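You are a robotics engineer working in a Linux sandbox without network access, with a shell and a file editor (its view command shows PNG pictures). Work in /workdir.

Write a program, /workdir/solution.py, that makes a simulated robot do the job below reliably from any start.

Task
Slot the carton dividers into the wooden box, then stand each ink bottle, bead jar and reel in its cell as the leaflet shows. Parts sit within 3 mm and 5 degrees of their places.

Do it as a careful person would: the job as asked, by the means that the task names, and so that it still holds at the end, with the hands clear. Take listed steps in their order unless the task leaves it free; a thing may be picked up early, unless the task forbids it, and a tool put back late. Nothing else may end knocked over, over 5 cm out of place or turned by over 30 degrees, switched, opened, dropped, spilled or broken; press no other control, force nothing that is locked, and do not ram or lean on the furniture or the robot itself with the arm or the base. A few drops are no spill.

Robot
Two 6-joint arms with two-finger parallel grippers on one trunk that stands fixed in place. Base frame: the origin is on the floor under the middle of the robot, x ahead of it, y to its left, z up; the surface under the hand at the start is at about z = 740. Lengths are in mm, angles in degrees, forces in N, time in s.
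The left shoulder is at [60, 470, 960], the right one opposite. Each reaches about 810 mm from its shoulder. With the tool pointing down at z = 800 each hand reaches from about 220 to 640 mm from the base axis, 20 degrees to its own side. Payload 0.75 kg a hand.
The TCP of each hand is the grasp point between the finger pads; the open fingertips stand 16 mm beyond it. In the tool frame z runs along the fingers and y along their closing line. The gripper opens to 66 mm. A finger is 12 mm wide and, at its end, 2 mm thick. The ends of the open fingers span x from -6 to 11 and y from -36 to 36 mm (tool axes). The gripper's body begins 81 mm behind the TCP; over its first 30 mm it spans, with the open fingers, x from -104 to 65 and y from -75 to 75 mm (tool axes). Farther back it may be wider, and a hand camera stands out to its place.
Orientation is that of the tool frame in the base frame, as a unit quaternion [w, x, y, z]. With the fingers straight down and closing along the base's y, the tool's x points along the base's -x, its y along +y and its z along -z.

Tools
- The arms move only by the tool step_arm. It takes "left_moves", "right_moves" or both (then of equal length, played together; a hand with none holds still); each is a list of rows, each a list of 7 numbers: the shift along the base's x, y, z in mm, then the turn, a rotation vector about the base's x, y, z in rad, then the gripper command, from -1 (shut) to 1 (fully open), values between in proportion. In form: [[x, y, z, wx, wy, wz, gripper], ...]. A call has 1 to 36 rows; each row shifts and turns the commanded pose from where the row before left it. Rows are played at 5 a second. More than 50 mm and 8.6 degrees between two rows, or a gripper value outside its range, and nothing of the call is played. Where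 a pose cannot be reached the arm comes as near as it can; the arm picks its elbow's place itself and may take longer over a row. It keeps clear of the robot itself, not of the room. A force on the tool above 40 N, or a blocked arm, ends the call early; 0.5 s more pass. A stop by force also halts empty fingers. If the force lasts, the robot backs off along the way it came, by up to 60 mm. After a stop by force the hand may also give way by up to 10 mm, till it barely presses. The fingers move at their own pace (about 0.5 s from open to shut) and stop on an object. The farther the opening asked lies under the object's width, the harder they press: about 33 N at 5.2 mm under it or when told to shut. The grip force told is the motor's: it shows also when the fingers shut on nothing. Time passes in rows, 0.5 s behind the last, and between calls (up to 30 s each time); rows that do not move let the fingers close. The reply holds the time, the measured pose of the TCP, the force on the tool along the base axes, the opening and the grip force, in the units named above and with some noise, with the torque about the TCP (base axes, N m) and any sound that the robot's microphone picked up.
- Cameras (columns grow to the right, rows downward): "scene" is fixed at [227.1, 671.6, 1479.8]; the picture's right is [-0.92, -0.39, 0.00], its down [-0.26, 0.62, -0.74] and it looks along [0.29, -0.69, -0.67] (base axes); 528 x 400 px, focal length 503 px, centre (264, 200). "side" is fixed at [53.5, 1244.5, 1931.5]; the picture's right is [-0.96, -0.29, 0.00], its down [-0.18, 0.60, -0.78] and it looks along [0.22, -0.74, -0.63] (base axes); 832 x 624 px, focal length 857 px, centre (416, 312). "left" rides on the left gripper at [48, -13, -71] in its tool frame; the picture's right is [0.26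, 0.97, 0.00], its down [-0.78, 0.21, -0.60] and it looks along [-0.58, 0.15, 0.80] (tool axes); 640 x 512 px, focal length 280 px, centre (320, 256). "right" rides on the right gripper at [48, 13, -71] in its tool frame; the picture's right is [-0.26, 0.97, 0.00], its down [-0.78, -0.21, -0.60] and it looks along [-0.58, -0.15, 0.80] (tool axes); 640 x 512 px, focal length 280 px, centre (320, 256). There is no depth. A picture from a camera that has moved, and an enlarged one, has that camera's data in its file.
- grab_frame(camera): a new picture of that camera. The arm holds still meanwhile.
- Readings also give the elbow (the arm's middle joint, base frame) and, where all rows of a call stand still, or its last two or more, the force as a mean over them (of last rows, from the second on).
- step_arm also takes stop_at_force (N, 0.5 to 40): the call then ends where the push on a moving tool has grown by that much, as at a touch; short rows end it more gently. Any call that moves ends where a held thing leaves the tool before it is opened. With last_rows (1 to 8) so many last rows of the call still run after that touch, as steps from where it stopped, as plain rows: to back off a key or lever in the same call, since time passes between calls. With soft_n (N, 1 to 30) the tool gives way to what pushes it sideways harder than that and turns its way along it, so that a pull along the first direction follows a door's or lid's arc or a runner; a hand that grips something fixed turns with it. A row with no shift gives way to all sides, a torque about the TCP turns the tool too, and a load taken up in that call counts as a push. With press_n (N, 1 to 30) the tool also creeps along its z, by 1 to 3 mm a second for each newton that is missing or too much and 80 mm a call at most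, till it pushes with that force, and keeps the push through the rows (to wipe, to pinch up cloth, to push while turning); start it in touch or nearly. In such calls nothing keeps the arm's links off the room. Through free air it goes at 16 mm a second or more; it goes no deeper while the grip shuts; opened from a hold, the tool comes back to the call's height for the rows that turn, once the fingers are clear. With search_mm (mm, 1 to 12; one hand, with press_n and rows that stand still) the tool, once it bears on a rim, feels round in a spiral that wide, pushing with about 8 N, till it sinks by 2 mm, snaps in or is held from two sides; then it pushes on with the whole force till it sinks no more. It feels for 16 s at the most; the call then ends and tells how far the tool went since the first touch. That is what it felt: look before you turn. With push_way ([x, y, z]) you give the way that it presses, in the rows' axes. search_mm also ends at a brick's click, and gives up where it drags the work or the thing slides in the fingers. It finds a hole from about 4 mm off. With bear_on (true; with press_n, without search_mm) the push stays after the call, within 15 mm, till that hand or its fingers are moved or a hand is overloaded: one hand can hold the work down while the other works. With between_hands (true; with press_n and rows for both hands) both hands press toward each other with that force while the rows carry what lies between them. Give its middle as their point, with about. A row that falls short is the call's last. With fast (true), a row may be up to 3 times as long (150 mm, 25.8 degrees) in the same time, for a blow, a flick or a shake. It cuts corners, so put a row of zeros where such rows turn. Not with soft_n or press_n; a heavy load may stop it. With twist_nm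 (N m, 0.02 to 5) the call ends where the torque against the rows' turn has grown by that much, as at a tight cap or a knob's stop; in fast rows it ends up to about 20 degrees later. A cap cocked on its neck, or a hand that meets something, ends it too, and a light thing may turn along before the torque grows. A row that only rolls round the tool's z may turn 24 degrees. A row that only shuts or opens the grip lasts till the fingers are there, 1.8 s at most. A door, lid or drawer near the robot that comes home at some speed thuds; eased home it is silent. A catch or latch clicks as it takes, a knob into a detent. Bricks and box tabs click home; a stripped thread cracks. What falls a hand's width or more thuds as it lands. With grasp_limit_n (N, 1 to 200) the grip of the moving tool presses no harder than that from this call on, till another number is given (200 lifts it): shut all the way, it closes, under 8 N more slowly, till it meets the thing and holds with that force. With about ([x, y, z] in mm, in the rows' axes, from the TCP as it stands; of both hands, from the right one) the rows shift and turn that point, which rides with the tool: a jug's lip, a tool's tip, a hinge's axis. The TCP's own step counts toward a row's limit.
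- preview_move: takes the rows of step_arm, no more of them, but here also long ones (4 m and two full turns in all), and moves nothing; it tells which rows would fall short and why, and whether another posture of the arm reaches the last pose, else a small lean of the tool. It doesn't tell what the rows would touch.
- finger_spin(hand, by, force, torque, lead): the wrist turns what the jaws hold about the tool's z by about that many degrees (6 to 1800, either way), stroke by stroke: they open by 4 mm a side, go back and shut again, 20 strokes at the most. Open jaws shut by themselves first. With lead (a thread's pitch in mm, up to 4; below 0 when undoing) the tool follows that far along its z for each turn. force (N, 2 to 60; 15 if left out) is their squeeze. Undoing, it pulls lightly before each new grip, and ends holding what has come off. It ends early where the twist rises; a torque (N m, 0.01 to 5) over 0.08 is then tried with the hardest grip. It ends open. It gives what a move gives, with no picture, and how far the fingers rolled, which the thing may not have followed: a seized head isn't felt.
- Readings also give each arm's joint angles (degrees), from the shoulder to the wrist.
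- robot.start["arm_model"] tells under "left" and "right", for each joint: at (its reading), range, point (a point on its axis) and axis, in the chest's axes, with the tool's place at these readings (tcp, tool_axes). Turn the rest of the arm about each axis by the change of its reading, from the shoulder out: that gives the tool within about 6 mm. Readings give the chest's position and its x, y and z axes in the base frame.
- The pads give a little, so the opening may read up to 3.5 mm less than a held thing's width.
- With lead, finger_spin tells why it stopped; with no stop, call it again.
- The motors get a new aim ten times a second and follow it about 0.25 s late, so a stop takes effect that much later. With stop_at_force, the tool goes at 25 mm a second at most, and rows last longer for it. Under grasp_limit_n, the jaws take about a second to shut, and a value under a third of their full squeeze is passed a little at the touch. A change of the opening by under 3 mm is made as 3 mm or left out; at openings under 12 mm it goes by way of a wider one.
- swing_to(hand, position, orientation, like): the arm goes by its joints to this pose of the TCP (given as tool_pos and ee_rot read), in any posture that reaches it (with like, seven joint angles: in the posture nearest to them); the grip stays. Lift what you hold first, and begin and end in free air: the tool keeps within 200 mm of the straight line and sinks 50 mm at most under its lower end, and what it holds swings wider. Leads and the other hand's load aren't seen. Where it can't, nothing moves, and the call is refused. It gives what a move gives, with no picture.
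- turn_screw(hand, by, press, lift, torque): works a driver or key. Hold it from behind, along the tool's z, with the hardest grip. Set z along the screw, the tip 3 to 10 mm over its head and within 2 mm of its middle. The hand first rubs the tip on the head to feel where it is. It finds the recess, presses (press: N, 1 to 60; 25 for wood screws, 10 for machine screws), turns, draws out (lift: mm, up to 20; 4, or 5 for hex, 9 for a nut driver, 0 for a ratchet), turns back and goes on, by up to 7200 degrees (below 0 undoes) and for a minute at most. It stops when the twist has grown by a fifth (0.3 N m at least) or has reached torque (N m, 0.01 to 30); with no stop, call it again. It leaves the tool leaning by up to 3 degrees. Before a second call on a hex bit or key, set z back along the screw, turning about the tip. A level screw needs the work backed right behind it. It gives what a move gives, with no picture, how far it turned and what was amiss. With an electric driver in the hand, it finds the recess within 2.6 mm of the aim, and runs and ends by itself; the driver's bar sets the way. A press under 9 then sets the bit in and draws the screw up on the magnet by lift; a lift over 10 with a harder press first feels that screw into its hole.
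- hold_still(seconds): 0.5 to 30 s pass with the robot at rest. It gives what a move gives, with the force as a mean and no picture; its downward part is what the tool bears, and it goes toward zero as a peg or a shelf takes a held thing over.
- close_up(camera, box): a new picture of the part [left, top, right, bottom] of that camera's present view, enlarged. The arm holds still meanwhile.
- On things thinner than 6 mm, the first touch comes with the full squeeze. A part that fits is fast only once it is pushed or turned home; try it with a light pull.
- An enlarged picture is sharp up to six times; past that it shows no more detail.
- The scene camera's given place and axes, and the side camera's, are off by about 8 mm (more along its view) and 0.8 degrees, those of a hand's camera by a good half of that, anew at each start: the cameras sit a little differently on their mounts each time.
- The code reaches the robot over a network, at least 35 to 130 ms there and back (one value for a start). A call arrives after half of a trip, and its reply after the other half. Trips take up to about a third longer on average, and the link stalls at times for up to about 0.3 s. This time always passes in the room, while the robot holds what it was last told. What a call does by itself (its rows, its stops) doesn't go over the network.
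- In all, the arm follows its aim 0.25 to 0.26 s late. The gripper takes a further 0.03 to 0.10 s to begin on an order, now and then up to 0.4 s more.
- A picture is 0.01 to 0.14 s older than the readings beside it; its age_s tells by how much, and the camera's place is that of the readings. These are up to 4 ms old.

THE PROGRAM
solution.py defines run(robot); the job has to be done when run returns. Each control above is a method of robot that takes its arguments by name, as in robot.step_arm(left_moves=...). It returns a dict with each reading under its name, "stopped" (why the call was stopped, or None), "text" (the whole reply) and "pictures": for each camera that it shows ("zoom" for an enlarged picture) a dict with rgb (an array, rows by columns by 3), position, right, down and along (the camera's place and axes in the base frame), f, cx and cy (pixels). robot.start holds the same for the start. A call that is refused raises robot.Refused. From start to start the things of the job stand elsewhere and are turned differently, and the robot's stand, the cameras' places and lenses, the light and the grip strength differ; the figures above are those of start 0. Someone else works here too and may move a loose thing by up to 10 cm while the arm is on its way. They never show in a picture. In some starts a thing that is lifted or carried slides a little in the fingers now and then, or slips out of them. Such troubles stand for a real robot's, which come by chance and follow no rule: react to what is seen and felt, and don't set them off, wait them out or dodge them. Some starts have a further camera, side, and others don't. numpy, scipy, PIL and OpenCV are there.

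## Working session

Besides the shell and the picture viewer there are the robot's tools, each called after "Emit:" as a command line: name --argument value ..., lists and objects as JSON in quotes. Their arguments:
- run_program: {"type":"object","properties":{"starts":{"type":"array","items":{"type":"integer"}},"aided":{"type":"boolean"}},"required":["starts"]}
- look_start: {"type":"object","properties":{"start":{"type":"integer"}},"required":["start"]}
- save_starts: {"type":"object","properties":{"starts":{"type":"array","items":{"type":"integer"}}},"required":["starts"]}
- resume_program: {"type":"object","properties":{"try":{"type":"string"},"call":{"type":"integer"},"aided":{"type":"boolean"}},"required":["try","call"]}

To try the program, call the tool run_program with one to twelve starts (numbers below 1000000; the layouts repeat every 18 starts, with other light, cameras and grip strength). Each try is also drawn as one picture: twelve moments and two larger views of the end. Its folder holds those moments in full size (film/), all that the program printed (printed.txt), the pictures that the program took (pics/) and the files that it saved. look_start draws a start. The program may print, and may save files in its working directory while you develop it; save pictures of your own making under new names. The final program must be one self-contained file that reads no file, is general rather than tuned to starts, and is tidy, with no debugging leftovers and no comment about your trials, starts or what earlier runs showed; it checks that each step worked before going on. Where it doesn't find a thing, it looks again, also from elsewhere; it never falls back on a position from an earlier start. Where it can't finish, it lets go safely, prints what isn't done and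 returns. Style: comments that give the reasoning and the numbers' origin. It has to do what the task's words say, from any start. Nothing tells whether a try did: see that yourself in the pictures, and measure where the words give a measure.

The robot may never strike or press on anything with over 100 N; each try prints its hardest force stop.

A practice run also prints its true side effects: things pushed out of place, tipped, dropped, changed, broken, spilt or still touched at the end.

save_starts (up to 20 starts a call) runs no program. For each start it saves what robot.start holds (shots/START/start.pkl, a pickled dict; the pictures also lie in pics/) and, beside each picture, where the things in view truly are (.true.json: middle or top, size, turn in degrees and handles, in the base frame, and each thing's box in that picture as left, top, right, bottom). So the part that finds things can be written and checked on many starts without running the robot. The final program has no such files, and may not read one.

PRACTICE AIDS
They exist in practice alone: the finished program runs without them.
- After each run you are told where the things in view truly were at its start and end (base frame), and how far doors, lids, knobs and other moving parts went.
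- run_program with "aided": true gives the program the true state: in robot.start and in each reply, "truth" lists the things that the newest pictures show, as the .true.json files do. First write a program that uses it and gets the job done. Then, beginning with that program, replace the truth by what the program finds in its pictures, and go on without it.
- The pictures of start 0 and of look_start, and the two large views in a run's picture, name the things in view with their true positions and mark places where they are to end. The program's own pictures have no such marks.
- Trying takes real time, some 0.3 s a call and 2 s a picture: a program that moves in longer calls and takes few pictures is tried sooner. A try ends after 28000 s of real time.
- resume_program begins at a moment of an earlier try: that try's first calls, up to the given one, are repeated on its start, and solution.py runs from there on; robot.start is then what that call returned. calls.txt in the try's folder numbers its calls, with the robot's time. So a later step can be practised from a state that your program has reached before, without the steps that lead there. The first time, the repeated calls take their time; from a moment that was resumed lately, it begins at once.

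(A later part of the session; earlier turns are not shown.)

```bash
cd /workdir && cat src/09_job.py; cat src/07_hands.py
```

```text
# ---------------------------------------------------------------- the job

class Job(Placer):

    # Where a hand looks on its side: x and y from the mat's middle, and how it is turned.
    TOUR = ((-80, 260, 0), (70, 300, -20), (-190, 300, 0), (-200, 150, -60), (-200, 30, -10), (0, 90, -10))

    def __init__(self, robot, scene):
        super().__init__(robot, scene)
        self.unfound, self.tours = [], 0
        self.mishaps = (Failed, robot.Refused, np.linalg.LinAlgError)       # the last: a picture with too little to fit
        # Far rows first and the middle before the sides: a leaning hand then passes over empty cells.
        self.order = sorted(scene.items, key=lambda item: (-item.home.p[0], abs(item.home.p[1])))

    def know_hand(self, arm):
        """Measure where the camera sits on the hand, and what the opening reads with nothing in the fingers."""
        x, y, _ = self.TOUR[0]      # the dark fingers stand out against the mat
        over_mat = viewpoints(self.scene, arm, self.scene.mat([x, -arm.sign * y, 20]), 300)
        for tool, opening in zip(over_mat[::5], (24, 34, 16)):
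            with suppress(*self.mishaps):
                self.travel(arm, tool)
                arm.set_grip(0, 0, 0)
                arm.empty, pictures = arm.opening, []
                say("empty", arm.empty, arm.squeeze)  #DEV
                for step in (opening, OPEN):
                    arm.set_grip(step)
                    pictures.append(arm.picture())
                if arm.measure_mount(pictures):
                    return
        print(f"The {arm.hand} fingers can't be made out; going by the camera's nominal place.")

    def ready(self):
        """Nothing is handled unless the box is found and both hands know where they are."""
        return self.scene.box.pose and all(arm.practised for arm in self.arms)

    def tour(self):
        """Pictures of the whole mat and its surroundings, from other angles each time."""
        views, (shift, swing) = [], ((0, 0), (50, -35), (-30, 30))[self.tours % 3]
        for arm in self.arms:
            views += [self.look_at(arm, self.scene.mat([x + shift, -arm.sign * (y - shift), 20]), 290, 10, turn + swing)
                      for x, y, turn in self.TOUR]
            self.park(arm)
            if not arm.practised:
                print(f"The {arm.hand} hand can't make out the mat's grid.")
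        self.tours += 1
        return views

    def find_in(self, views, enough):
        views = [view for view in views if view and view.located]
        if views:
            Finder(self.scene, views).all_lost(enough)
        say("found; lost:", [t.name for t in self.scene.lost()], np.array([getattr(t, "score", 0) for t in self.scene.items]))  #DEV

    def search(self):
        """Look for all that is missing: where it last was, then everywhere.

        Chance likenesses score up to 0.62, so a poor match only counts once there is no better one anywhere.
        """
        scene, views = self.scene, []
        for thing in scene.lost():
            if thing.last_pose and not thing.pose:
                spot = np.r_[thing.last_pose(thing.middle)[:2], MAT_Z + 20]
                arms = self.arms if scene.in_box(spot) else self.nearest(spot)[:1]
                views += [self.look_at(arm, spot, 270, 10, turn) for arm in arms for turn in (20, -45)]
                self.find_in(views, 0.68)
        for enough in (0.62, 0.52):
            if scene.lost() or not self.ready():
                views += self.tour()
                self.find_in(views, enough)
        self.unfound = scene.lost()
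        scene.racks = scene.racks or [Rack(divider.pose) for divider in scene.dividers if divider.pose]

    def recover(self):
        """After a failed step: note what has left a hand, and get both hands up and clear."""
        for arm in self.arms:
            if arm.held and not self.has_it(arm):
                arm.held.lose()
                arm.held = None
        for arm in self.arms:
            if self.lowest(arm, arm.pose) < CRUISE - 10:
                self.rise(arm)

    def plan(self, part, direct, held):
        """The part to move next, and how. That is a neighbour if it stands in the way."""
        scene, mover = self.scene, held or part
        if isinstance(mover, Divider):
            return mover, plan_divider(scene, self.arms, mover)
        if mover is not part:
            return mover, plan_item(scene, self.arms, mover, False, part)
        hop = plan_item(scene, self.arms, part, direct)
        if cost_of(hop) > 5 * REGRASP and not held:
            return plan_making_room(scene, self.arms, part, direct, cost_of(hop)) or (part, hop)
        return part, hop

    def carry_out(self, part, hop):
        say(part.name, hopstr(hop))  #DEV
        if hop.arm.held is not part:
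            self.take(part, hop)
        if isinstance(part, Divider):
            (self.slot_in if hop.last else self.hand_over)(part, hop)
        else:
            (self.stand_in_cell if hop.last else self.set_down)(part, hop)

    def bring(self, part, direct=True):
        """Hop by hop to its place or, if not direct, to a resting place. Tells whether it is in its place.

        After a mishap, look and plan anew.
        """
        scene, failures = self.scene, 0
        for _ in range(20):
            try:
                self.recover()
                if set(scene.lost()) - set(self.unfound):
                    self.search()
                held = next((arm.held for arm in self.arms if arm.held), None)
                if not part.pose or not self.ready() or failures > 5 or (not held and scene.error(part) < GOOD):
                    break
                mover, hop = self.plan(part, direct, held)
                if not hop:
                    print(f"No way to move the {mover.name} just now.")
                    break
                self.carry_out(mover, hop)
                if not direct and mover is part and not hop.arm.held:
                    break
            except self.mishaps as failure:
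                print(f"While bringing the {part.name}: {failure}.")
                failures += 1
        self.empty_hands()
        return scene.error(part) < ALLOWED

    def empty_hands(self):
        """Put down whatever is still held: an item on a free spot, a divider back in a rack."""
        for attempt, arm in itertools.product(range(4), self.arms):
            try:
                self.recover()
                thing = arm.held
                if thing:
                    places = (resting_places if isinstance(thing, Item) else free_racks)(self.scene, thing)
                    hops = [cheapest_hop(self.scene, [arm], thing, [Place(thing.pose), place]) for place in places]
                    if any(hops) and attempt < 2:
                        self.set_down(thing, min(hops, key=cost_of))
                    else:
                        self.lay_down(arm)
            except self.mishaps as failure:
                print(f"While emptying the {arm.hand} hand: {failure}.")

    def fetch_from_behind(self):
        """An item behind the box is reached low over it. Where earlier ones would bar that, it comes forward now."""
        scene = self.scene
        for n, item in enumerate(self.order):
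            if n and item.pose and scene.box.pose and norm(item.centre - scene.box.centre) < 300:
                with scene.supposing({earlier: scene.box.pose @ earlier.home for earlier in self.order[:n]}):
                    in_turn = cost_of(plan_item(scene, self.arms, item))
                if in_turn > REGRASP:
                    with scene.supposing({earlier: None for earlier in self.order[:n]}):
                        free, fetched = (cost_of(plan_item(scene, self.arms, item, direct)) for direct in (True, False))
                    say("behind?", item.name, in_turn, free, fetched)  #DEV
                    if free + 1.5 < in_turn and fetched < in_turn + REGRASP / 2:
                        self.bring(item, direct=False)

    def check_box(self):
        """Measure all that is in the box afresh, from above."""
        scene, views = self.scene, []
        for arm in self.arms:
            view = self.look_at(arm, scene.box.pose([0, -30 * arm.sign, 40]), 210, 12)
            if view and view.located:
                views.append(self.zoom(arm, scene.box))
            self.park(arm)
        if views:
            self.confirm(scene.box, views, 1.2)
            for part in scene.parts:
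                if scene.error(part) < IN_CELL:
                    if isinstance(part, Divider):
                        self.measure_seat(part, views)
                    elif self.refit(part, views) is False:
                        part.lose()
        say("errors", np.array([scene.error(part) for part in scene.parts]), scene.mat.local(scene.box.pose.p), rotvec(scene.mat.R.T @ scene.box.pose.R) / DEG)  #DEV

    def undone(self):
        return [part for part in self.scene.dividers + self.order if self.scene.error(part) >= GOOD]

    def work(self):
        for arm in self.arms:
            self.know_hand(arm)
        for divider in self.scene.dividers:     # the short ones lock the long ones in, so none can be made up for later
            if not any(self.bring(divider) for _ in range(3)):
                raise Failed(f"a {divider.name} can't be slotted in")
        self.fetch_from_behind()
        for _ in range(4):
            for part in self.undone():
                self.bring(part)
            self.unfound = []
            try:
                if self.ready():
                    self.check_box()
            except self.mishaps as failure:
                print(f"While checking the box: {failure}.")
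            if not self.undone():
                return


def run(robot):
    robot = Spy(robot)  #DEV
    mat = find_mat(robot)
    if not mat:
        print("The work mat is nowhere to be seen, so nothing is done.")
        return
    job = Job(robot, Scene(mat))
    try:
        job.work()
    except job.mishaps as failure:
        print(f"Stopping: {failure}.")
        job.empty_hands()
    except Abort:  #DEV
        print("ABORTED")  #DEV
    finally:  #DEV
        dump()  #DEV
    wrong = [part.name for part in job.undone() if job.scene.error(part) > ALLOWED]
    print(" " * 3000)  #DEV
    print("Not in place: " + ", ".join(wrong) + "." if wrong else "All parts are in place.")
# ---------------------------------------------------------------- looking, moving, taking and letting go

ALONG_PADS = np.array([1, 0, 1, 0, 1, 0])       # the shifts and the turn by which a held thing can slide
ARMS_APART = 25.0                               # on its way, each arm may be a centimetre off its path


class Hands:
    """Both arms in the scene."""

    def __init__(self, robot, scene):
        self.robot, self.scene = robot, scene
        self.arms = left, right = [Arm(robot, "left"), Arm(robot, "right")]
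        left.partner, right.partner = right, left

    def nearest(self, point):
        return sorted(self.arms, key=lambda arm: norm(point - arm.errors[12:] - arm.chain.shoulder))

    # -- looking

    def look(self, arm):
        """A picture from the hand, located by the mat's grid or, failing that, by the box."""
        view = arm.picture()
        expected = view.pose  #DEV
        self.carry_along()
        # How far the arm's model may be off shrinks as it learns from more postures.
        mm, rad = (3, 0.01) if arm.practised else (5, 0.02) if arm.samples else (16, 0.05)
        info = locate_view(view, self.scene.mat, self.cover(view), mm, rad)
        if info is not None:
            arm.light = view.light
        elif arm.practised and self.scene.box.pose:
            info = self.locate_by_box(view)
        if info is not None:
            view.pose = arm.learn(view.pose, info)
        by = "-" if info is None else "grid" if view.light is arm.light else "box"  #DEV
        view.light, view.located = arm.light, info is not None
        arm.view = view
        self.hide_other_hand(arm, view)
        self.carry_along()
        noteview(self, arm, view, by=by, moved=view.pose.minus(expected))  #DEV
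        return view

    def zoom(self, arm, thing):
        """An enlarged picture. The arm creeps a little as it stands, so the grid is used again where it shows."""
        view = arm.close_up(thing.pose(thing.hull))
        self.hide_other_hand(arm, view)
        expected, info = view.pose, GridFit(view, self.scene.mat, self.cover(view)).refine()
        view.pose = expected if info is None else arm.blend(expected, view.pose, info)
        noteview(self, arm, view, zoom=True)  #DEV
        return view

    def cover(self, view):
        mask = view.hidden.copy()
        for thing in self.scene.things():
            view.paint(mask, thing.pose(thing.hull))
        return mask

    def hide_other_hand(self, arm, view):
        other = arm.partner
        for points in [corners(*block) for block in BODY] + [on_finger(FINGER_HULL, s, other.opening) for s in (-1, 1)]:
            view.paint(view.hidden, other.pose(points))

    def carry_along(self):
        for arm in self.arms:
            if arm.held:
                arm.held.pose = arm.pose @ arm.hold

    def locate_by_box(self, view):
        box = self.scene.box
        fit = fit_edges(lambda x, v: outline_at(box, v.pose @ v.pose.nudged(x).inv() @ box.pose, v),
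                        [1.0] * 3 + [0.004] * 3, [view], (4, 2, 2), self.scene.in_sight(box))
        if fit.hits < 30 or fit.share < 0.6:
            return None
        view.pose = view.pose.nudged(fit.x)
        return fit.info

    def look_at(self, arm, target, distance, tilt=20, turn=0, beside=False):
        """Go where the target shows well, and look. Beside the other arm, that one must stay where it is."""
        for tool in viewpoints(self.scene, arm, target, distance, tilt, turn)[:25]:
            if not beside or self.arms_gap(arm, self.route(arm, tool)) > ARMS_APART:
                self.travel(arm, tool, None if arm.held else OPEN)
                return self.look(arm)
        return None

    # -- moving

    def lowest(self, arm, pose):
        """How far down the hand reaches, with what it holds, even if that has swivelled a little."""
        points = [BODY_POINTS, finger_points(OPEN)]
        if arm.held:
            points += [arm.hold_after(arm.slid + [0, 0, 0, 0, a * DEG, 0])(arm.held.hull) for a in (-12, 12)]
        return pose(np.concatenate(points))[:, 2].min()

    def raised(self, arm, pose, height=CRUISE):
        return pose.shifted(Z * max(0, height - self.lowest(arm, pose)))

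    def route(self, arm, goal):
        """Joint readings for the way straight up, across by the joints, and down to the goal or to cruise height."""
        for height in CRUISE + np.array([0, 20, 45, 80]):
            up = []
            if self.lowest(arm, arm.pose) < height - 5:
                up = arm.straight(arm.pose, arm.q, self.raised(arm, arm.pose, height), 18)
                up += up[-1:]       # the arm trails its aim by a row, and would cut the corner
            over = self.raised(arm, goal, height)
            across = arm.between(up[-1] if up else arm.q, arm.joints(over), 40, 7.5 * DEG)
            if all(self.lowest(arm, arm.true_pose(q)) > CRUISE - 6 and plate_cost(arm, q) < np.inf for q in across):
                break
        return up + across + (arm.straight(over, across[-1], self.raised(arm, goal), 18) if height > CRUISE else [])

    def arms_gap(self, arm, path):
        others = arm_balls(arm.partner, arm.partner.q)
        return min(gap_between(arm_balls(arm, q), others) for q in path)

    def travel(self, arm, goal, opening=None):
        """To the goal, or to cruise height over it. The fingers go to the opening once they are clear."""
        path = self.route(arm, goal)
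        if self.arms_gap(arm, path + [arm.joints(goal)]) < ARMS_APART:
            self.park(arm.partner)
        self.check(arm, arm.follow(path, opening=opening))

    def park(self, arm):
        """Draw the hand back toward its own shoulder, which is always away from the other arm."""
        out = unit((arm.pose.p - arm.chain.shoulder) * [1, 1, 0])
        heading = np.clip(np.arctan2(out[1], out[0]), -20 * DEG, 20 * DEG)
        rest = Pose(arm.chain.shoulder + rot_z(heading) @ [330, 0, 20], tool_axes(heading, 0))
        self.check(arm, arm.follow(self.route(arm, rest)))

    def check(self, arm, stopped):
        self.carry_along()
        if arm.held and not self.has_it(arm):
            raise Failed(f"the {arm.held.name} slipped out of the {arm.hand} hand")
        if stopped:
            raise Failed(f"the {arm.hand} arm was stopped: {stopped}")

    def has_it(self, arm):
        """A divider keeps the fingers 1.1 mm apart."""
        return arm.opening > arm.empty + 0.5

    def move(self, arm, goal, mm=12.0):
        self.check(arm, arm.line(goal, mm))

    def settle(self, arm, goal, within, point, tries):
        """Correct until that point of the tool is within six limits. After so many tries, a little more will do."""
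        for n in range(2 * tries):
            if np.all(np.abs(arm.miss(goal, point)) < within + limits(1, 3, 1) * (n >= tries)):
                return
            self.check(arm, arm.nudge(goal, within, point))
            note("settle", arm, miss=arm.miss(goal, point), n=n, tries=tries)  #DEV
        arm.aim_known = False
        raise Failed(f"the {arm.hand} hand does not get to its place")

    def rise(self, arm):
        """Straight up to cruise height; slowly while the fingers, or what they hold, are still among things."""
        low = arm.pose.shifted(10 * Z)
        path = arm.straight(arm.pose, arm.q, low, 3.5)
        self.check(arm, arm.follow(path + arm.straight(low, path[-1], self.raised(arm, low), 14)))

    # -- measuring

    def refit(self, thing, views, mm=2.5):
        """Correct a resting thing's pose, good to about mm, from near pictures. Gives None if they don't show its place."""
        def fitted(mm, shift=0):
            reaches = max(3, 1.5 * mm * scale), 4, 2, 2
            return fit_at_rest(self.scene, thing, thing.pose.shifted(shift), views, mm, reaches, rise)
        scale = max(view.f / norm(thing.centre - view.pose.p) for view in views)
        is_box = thing is self.scene.box
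        rise = 0.02 if is_box else 0.3 if views[0].located else 1.0
        pose, fit = fitted(mm)
        first = fit.weakest  #DEV
        if fit.share < 0.85 or fit.weakest < 0.3:       # it may have moved farther, and lie on the wrong edges
            others = [fitted(2.5 * mm)] + [fitted(mm, 2.5 * mm * way) for way in ring(4)]
            enough = max(fit.share, 0.8 * is_box)       # the box's walls have two plies, so it half fits 3 mm off too
            better = [(at, other) for at, other in others if other.hits > 1.15 * fit.hits and other.share > enough]
            pose, fit = max([(pose, fit)] + better, key=lambda found: found[1].hits * found[1].share)
        say("  refit", thing.name, views[0].located, pose(thing.middle) - thing.centre, fit.share, fit.shown, first, fit.weakest)  #DEV
        if fit.share < 0.45 or fit.hits < 10:
            return None if fit.shown < 20 else False
        if is_box:
            self.scene.move_box(pose)
        thing.pose = pose
        return True

    def confirm(self, thing, views, mm=2.5):
        if self.refit(thing, views, mm) is False:
            thing.lose()
            raise Failed(f"the {thing.name} is not where it was")

    def confirm_neighbours(self, thing, view):
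        """One of them that has been moved might now stand where the hand is about to go."""
        for item in self.scene.items:
            if item is not thing and item.pose and norm(item.centre - thing.centre) < 170 and view.located:
                fit = fit_at_rest(self.scene, item, item.pose, [view], 2.5, (6, 3, 2))[1]
                if fit.shown > 30 and fit.share < 0.3:
                    item.lose()
                    raise Failed(f"the {item.name} is not where it was")

    def measure_hold(self, arm, views):
        """Correct the held thing's pose in the tool. It may have slid along the pads or swivelled between them."""
        thing, tool = arm.held, arm.pose

        def fitted(start, spread):
            fit = fit_edges(lambda x, view: outline_at(thing, tool @ arm.hold_after(start + x), view), spread, views,
                            (8, 4, 2, 2), self.scene.in_sight(thing))
            colour = rim_score(thing, tool @ arm.hold_after(start + fit.x), views, 1.5)[0]
            return fit.hits / (fit.shown + 4) + colour / 4, start + fit.x, fit
        best = fitted(arm.slid * ALONG_PADS, thing.PLAY)
        first = best[0]  #DEV
        if best[0] < 0.8 or best[2].weakest < 0.35:
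            slides = np.array(list(itertools.product(np.arange(-12, 13, 1.5), [0], np.arange(-9, 16, 1.5))))
            guesses = []
            for swivel in np.arange(-60 * DEG, 60 * DEG, 2 / thing.size):
                score = rim_score(thing, tool @ arm.hold_after(np.r_[0, 0, 0, Y * swivel]), views, 2.5, slides @ tool.R.T)
                guesses.append((score.max(), np.r_[slides[score.argmax()], Y * swivel]))
            others = [fitted(guess, 2 * thing.PLAY) for _, guess in sorted(guesses, key=lambda g: -g[0])[:4]]
            others.append(fitted(arm.slid, thing.PLAY))
            # The less of the outline shows, the more poses look alike: one far from the last has to fit that much better.
            stayed, doubt = arm.hold_after(best[1])(thing.hull), np.interp(best[2].shown, [25, 55], [0.36, 0.25])
            best = max([best] + others, key=lambda found: found[0] + min(found[2].weakest, 0.6) / 3 - np.interp(
                norm(arm.hold_after(found[1])(thing.hull) - stayed).max(), [0, 1, 14], [0, 0.06, doubt]))
        say("  hold", thing.name, first, best[0], best[2].weakest, best[1][:3], best[1][3:] / DEG, "opening", arm.opening)  #DEV
        if best[0] > 0.55:
            arm.slid = best[1]
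            self.carry_along()
        return best[0] > 0.55

    def watch(self, arm, target, normal=None):
        """Bring the other hand where it sees from the side what this one holds, if need be along a normal."""
        watcher, points = arm.partner, arm.held.pose(arm.held.skin)
        points, toward, turn = np.r_[points, points + target - arm.held.centre], target - watcher.chain.shoulder, 0
        if normal is not None:
            normal = normal * np.sign(normal @ toward)
            turn = 0.8 * wrap(np.arctan2(normal[1], normal[0]) - np.arctan2(toward[1], toward[0])) / DEG * watcher.sign

        def serves(view):
            sight = (target - view.pose.p) * [1, 1, 0]
            return (view.located and 130 < norm(sight) < 330 and view.shows(view.px(points)).mean() > 0.7
                    and (normal is None or unit(sight) @ normal > 0.85))
        for distance, tilt in ((270, 52), (320, 52), (250, 42), (380, 45)):
            if watcher.view and serves(watcher.view):
                return
            self.look_at(watcher, (target + arm.held.centre) / 2, distance, tilt, turn, beside=True)
        if not watcher.view:
            raise Failed(f"there is no room to watch the {arm.held.name}")

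    def inspect(self, arm):
        """Measure the box and the held thing from both hands at one moment."""
        views = [self.zoom(arm.partner, arm.held), self.look(arm)]
        self.confirm(self.scene.box, views, 1.2)
        seen = self.measure_hold(arm, views)
        if seen and arm.held.pose.p[2] > CRUISE - 15 and lid_is_at_foot(self.scene, arm.held, views[0]):
            arm.gripped = arm.gripped @ arm.held.pose.inv() @ end_for_end(arm.held)
            self.carry_along()
        return seen

    # -- taking and letting go

    def grip(self, arm, thing, grasp):
        """Centre the open fingers on the thing and shut them."""
        self.settle(arm, thing.pose @ grasp.tool, limits(0.8, 1.8, 1.2), PAD, 5)
        say("  at grasp", arm.miss(thing.pose @ grasp.tool, PAD) * [1, 1, 1, 57.3, 57.3, 57.3])  #DEV
        hold, opening = arm.pose.inv() @ thing.pose, arm.grip
        arm.set_grip(grasp.width + 4, grasp.width + 1, 0)
        say("  shut", grasp.width, arm.opening, arm.squeeze)  #DEV
        # The pads give, so the opening reads up to 3.5 mm under a thing's width.
        if not (self.has_it(arm) and grasp.width - 5 < arm.opening < grasp.width + 2.5):
            arm.set_grip(opening)
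            thing.lose()
            raise Failed(f"the {arm.hand} hand missed the {thing.name}")
        pinched = hold(grasp.tool(PAD))
        arm.held, arm.width = thing, grasp.width
        arm.gripped, arm.slid = hold.shifted(-Y * pinched[1]), np.zeros(6)      # the fingers push it to their middle

    def take(self, thing, hop):
        arm, grasp = hop.arm, hop.grasp
        thing.pose, mm = hop.start, 0.7 if isinstance(thing, Divider) else 2.5
        self.travel(arm, thing.pose @ grasp.tool, OPEN)
        view = self.look(arm)
        self.confirm(thing, [view], mm)
        self.confirm_neighbours(thing, view)
        if abs(thing.pose.R[2, 2]) < 0.5 and lid_is_at_foot(self.scene, thing, view):
            thing.pose = end_for_end(thing)
            raise Failed(f"the {thing.name} lies the other way round")
        over = self.raised(arm, thing.pose @ grasp.tool, CRUISE - 12)
        self.check(arm, arm.line(over, opening=grasp.width + 2 * hop.gape))
        self.settle(arm, over, limits(hop.gape / 4, 4, 1.5), PAD, 4)
        self.move(arm, (thing.pose @ grasp.tool).shifted(2 * Z), 9)
        self.confirm(thing, [self.look(arm)], mm)
        self.grip(arm, thing, grasp)
        self.rise(arm)

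    def let_go(self, arm):
        self.carry_along()
        arm.held = None
        arm.set_grip(arm.opening, arm.opening + 3, arm.width + 2 * LET_GO)
```

View /workdir/runs/026_start225/film.png

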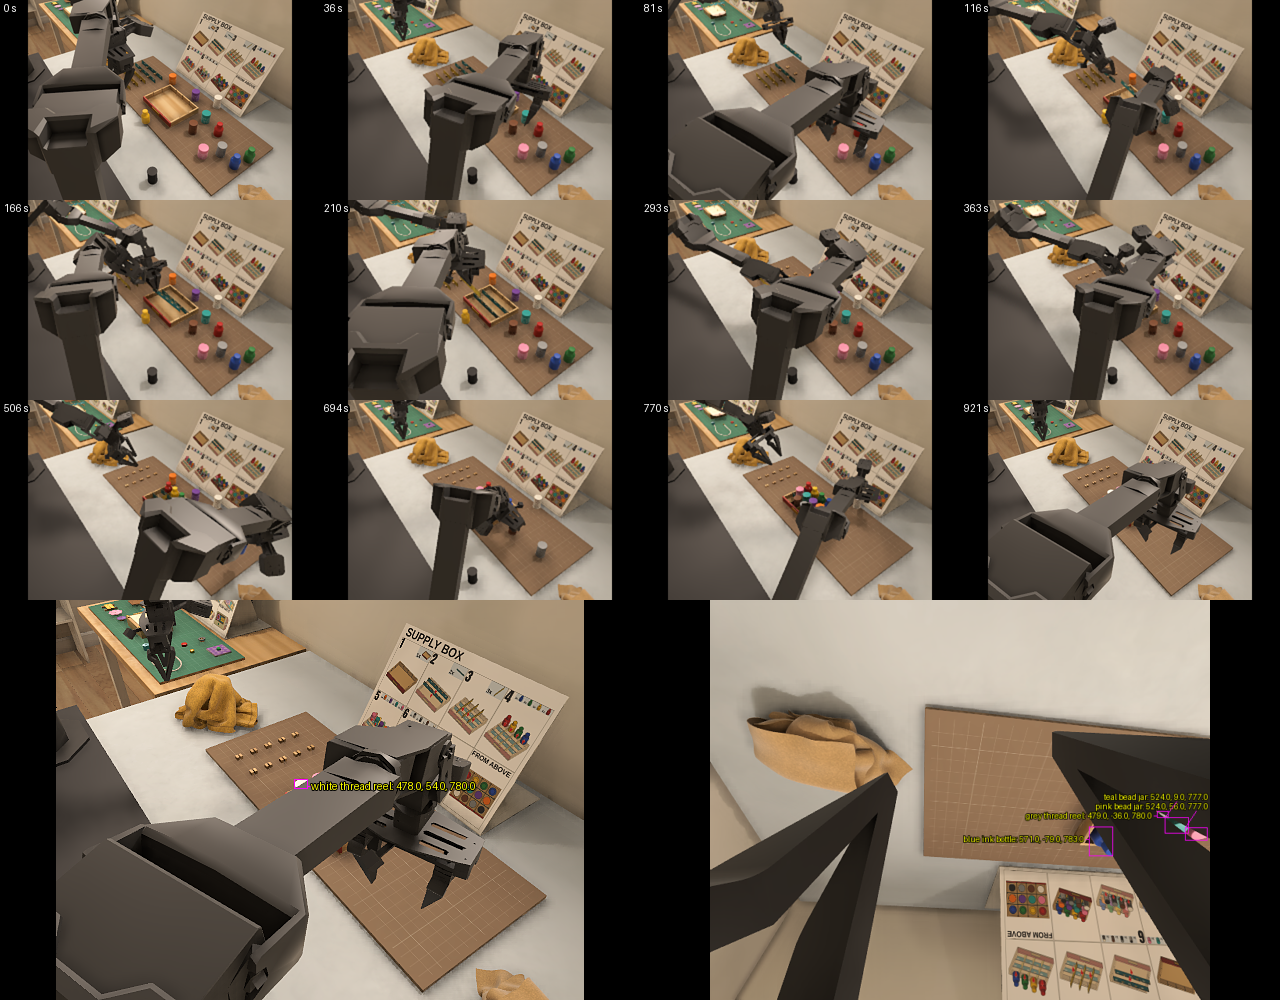

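```bash
cd /workdir && for d in runs/024_* runs/023_* runs/022_*; do echo "$d: $(grep 'box off' $d/printed.txt | wc -l) | $(grep 'box off' $d/printed.txt | tail -1 | cut -c1-70) | $(grep '^errors' -A1 $d/printed.txt | tail -2 | tr '\n' ' ' | sed 's/.*\] \(\[[^]]*\] \[[^]]*\]\).*/\1/')"; done; grep 'box off' runs/024_start186/printed.txt
```

```text
runs/024_start170: 6 | 381/282 p125   box off [-0.09 0.27 -0.18 0.0 0.0 0.3] [0.43 0.02 0.88  | 
runs/024_start173: 10 | 516/364 p159   box off [0.28 -1.1 -0.15 0.0 0.0 -0.58] [-1.43 1.03 -0. | 
runs/024_start184: 10 | 351/270 p122   box off [-0.53 0.19 -0.14 0.0 0.0 0.08] [0.37 -0.39 -2. | 
runs/024_start186: 10 | 382/295 p128   box off [0.88 0.9 -0.15 0.0 0.0 0.51] [-0.49 -0.65 1.31 | 
runs/024_start191: 10 | 440/330 p145   box off [-0.34 0.06 -0.19 0.0 0.0 -0.21] [-1.89 -0.28 - | 
runs/024_start193: 9 | 302/243 p115   box off [0.49 -0.15 -0.17 0.0 0.0 -0.22] [-0.67 0.16 0. | 
runs/024_start194: 0 |  | 
runs/024_start197: 2 | 414/295 p123   box off [0.69 0.2 -0.13 0.0 0.0 -0.01] [-0.83 -0.29 -0. | 
runs/024_start199: 4 | 291/221 p98   box off [-0.27 0.26 -0.2 0.0 0.0 -0.27] [0.16 -0.18 0.39 | 
runs/024_start200: 7 | 331/251 p113   box off [-0.89 -0.17 -0.15 0.0 0.0 -0.03] [1.31 0.09 -0 | 
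runs/024_start201: 10 | 401/303 p137   box off [-0.51 0.28 -0.16 0.0 0.0 0.28] [0.81 -0.18 0.4 | 
runs/024_start209: 9 | 511/390 p166   box off [0.04 -0.42 -0.21 0.0 0.0 -0.22] [-0.14 0.35 -0 | 
runs/023_start170: 5 | 361/263 p117   box off [0.09 0.09 -0.18 0.0 0.0 0.15] [-0.05 0.44 1.89 | 
runs/023_start171: 2 | 346/250 p108   box off [0.06 -0.26 -0.19 0.0 0.0 -0.21] [-0.31 0.33 -0 | 
runs/023_start172: 10 | 374/266 p126   box off [-0.19 -0.21 -0.17 0.0 0.0 -0.15] [0.1 0.16 -0. | 
runs/023_start173: 8 | 506/357 p153   box off [0.02 0.04 -0.08 0.0 0.0 -0.42] [-0.04 -0.32 0. | 
runs/023_start174: 3 | 456/338 p140   box off [0.48 0.42 -0.15 0.0 0.0 -0.1] [-0.51 0.07 1.5  | 
runs/023_start175: 0 |  | 
runs/023_start176: 6 | 307/226 p104   box off [-0.57 -0.55 -0.1 0.0 0.0 0.05] [0.42 0.92 1.08 | 
runs/023_start177: 4 | 332/254 p111   box off [0.08 0.65 -0.17 0.0 0.0 0.06] [-0.55 -0.47 -0. | 
runs/023_start179: 10 | 388/284 p129   box off [-0.19 0.63 -0.18 0.0 0.0 -0.62] [0.13 -0.74 1. | 
runs/023_start181: 8 | 375/310 p146   box off [0.24 -0.23 -0.15 0.0 0.0 0.04] [-0.23 0.19 -0. | 
runs/023_start182: 8 | 354/257 p118   box off [0.21 -0.34 -0.19 0.0 0.0 -0.14] [-0.35 0.41 1. | 
runs/023_start183: 0 |  | 
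runs/022_start141: 3 | 324/241 p102   box off [0.7 -0.07 -0.18 0.0 0.0 0.03] [-0.53 0.03 1.39 | 
runs/022_start142: 10 | 455/355 p156   box off [1.17 0.73 -0.22 0.0 0.0 0.61] [0.75 -0.38 -1.4 | 
runs/022_start160: 10 | 497/373 p165   box off [1.25 0.28 -0.22 0.0 0.0 0.59] [-0.91 -0.16 -1. | 
runs/022_start161: 10 | 388/307 p133   box off [-0.27 0.73 -0.16 0.0 0.0 0.18] [0.37 -0.7 1.01 | 
runs/022_start162: 7 | 402/311 p136   box off [-0.3 -0.52 -0.16 0.0 0.0 -0.16] [0.32 0.59 -1. | 
runs/022_start163: 10 | 293/240 p108   box off [-0.4 0.23 -0.21 0.0 0.0 0.61] [1.06 -0.31 -2.8 | 
runs/022_start164: 9 | 313/229 p106   box off [-0.23 0.35 -0.17 0.0 0.0 -0.07] [1.27 -0.36 0. | 
runs/022_start165: 8 | 374/286 p125   box off [-0.42 -0.34 -0.17 0.0 0.0 -0.08] [0.25 0.31 -0 | 
runs/022_start166: 10 | 348/293 p132   box off [0.51 -0.51 -0.18 0.0 0.0 -0.26] [-0.76 0.5 -0. | 
runs/022_start167: 8 | 446/321 p136   box off [-0.03 0.1 -0.12 0.0 0.0 -0.13] [0.18 -0.46 -0. | 
runs/022_start168: 8 | 385/286 p123   box off [0.02 -0.12 -0.15 0.0 0.0 0.06] [0.18 -0.14 -2. | 
runs/022_start169: 3 | 379/281 p121   box off [0.27 0.15 -0.18 0.0 0.0 -0.33] [-0.51 -0.02 0. | 
372/268 p110   box off [2.44 2.42 -0.14 0.0 0.0 0.38] [-2.5 -2.26 1.18 0.43 -0.02 -0.33]
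373/271 p112   box off [2.44 2.35 -0.14 0.0 0.0 0.37] [-1.76 -2.38 1.8 0.61 -0.7 -0.35]
374/274 p114   box off [2.69 1.95 -0.14 0.0 0.0 0.19] [-2.42 -1.97 0.36 -0.18 0.23 -0.1]
375/277 p116   box off [2.72 1.89 -0.14 0.0 0.0 0.21] [-2.45 -1.74 1.26 0.52 -0.33 -0.21]
376/280 p118   box off [2.71 1.85 -0.14 0.0 0.0 0.21] [-1.98 -1.9 1.19 0.55 -1.0 -0.01]
377/283 p120   box off [2.69 0.93 -0.15 0.0 0.0 0.07] [-2.53 -0.94 0.32 0.32 -0.37 -0.26]
378/286 p122   box off [2.66 0.89 -0.15 0.0 0.0 0.06] [-2.62 -0.89 0.28 0.38 -0.45 -0.08]
380/289 p124   box off [2.58 0.83 -0.15 0.0 0.0 0.13] [-2.27 -0.76 0.98 0.91 -1.01 -0.15]
381/292 p126   box off [0.91 0.9 -0.15 0.0 0.0 0.49] [-0.72 -1.24 0.12 -0.05 -0.44 -0.26]
382/295 p128   box off [0.88 0.9 -0.15 0.0 0.0 0.51] [-0.49 -0.65 1.31 0.27 -0.38 -0.26]
```

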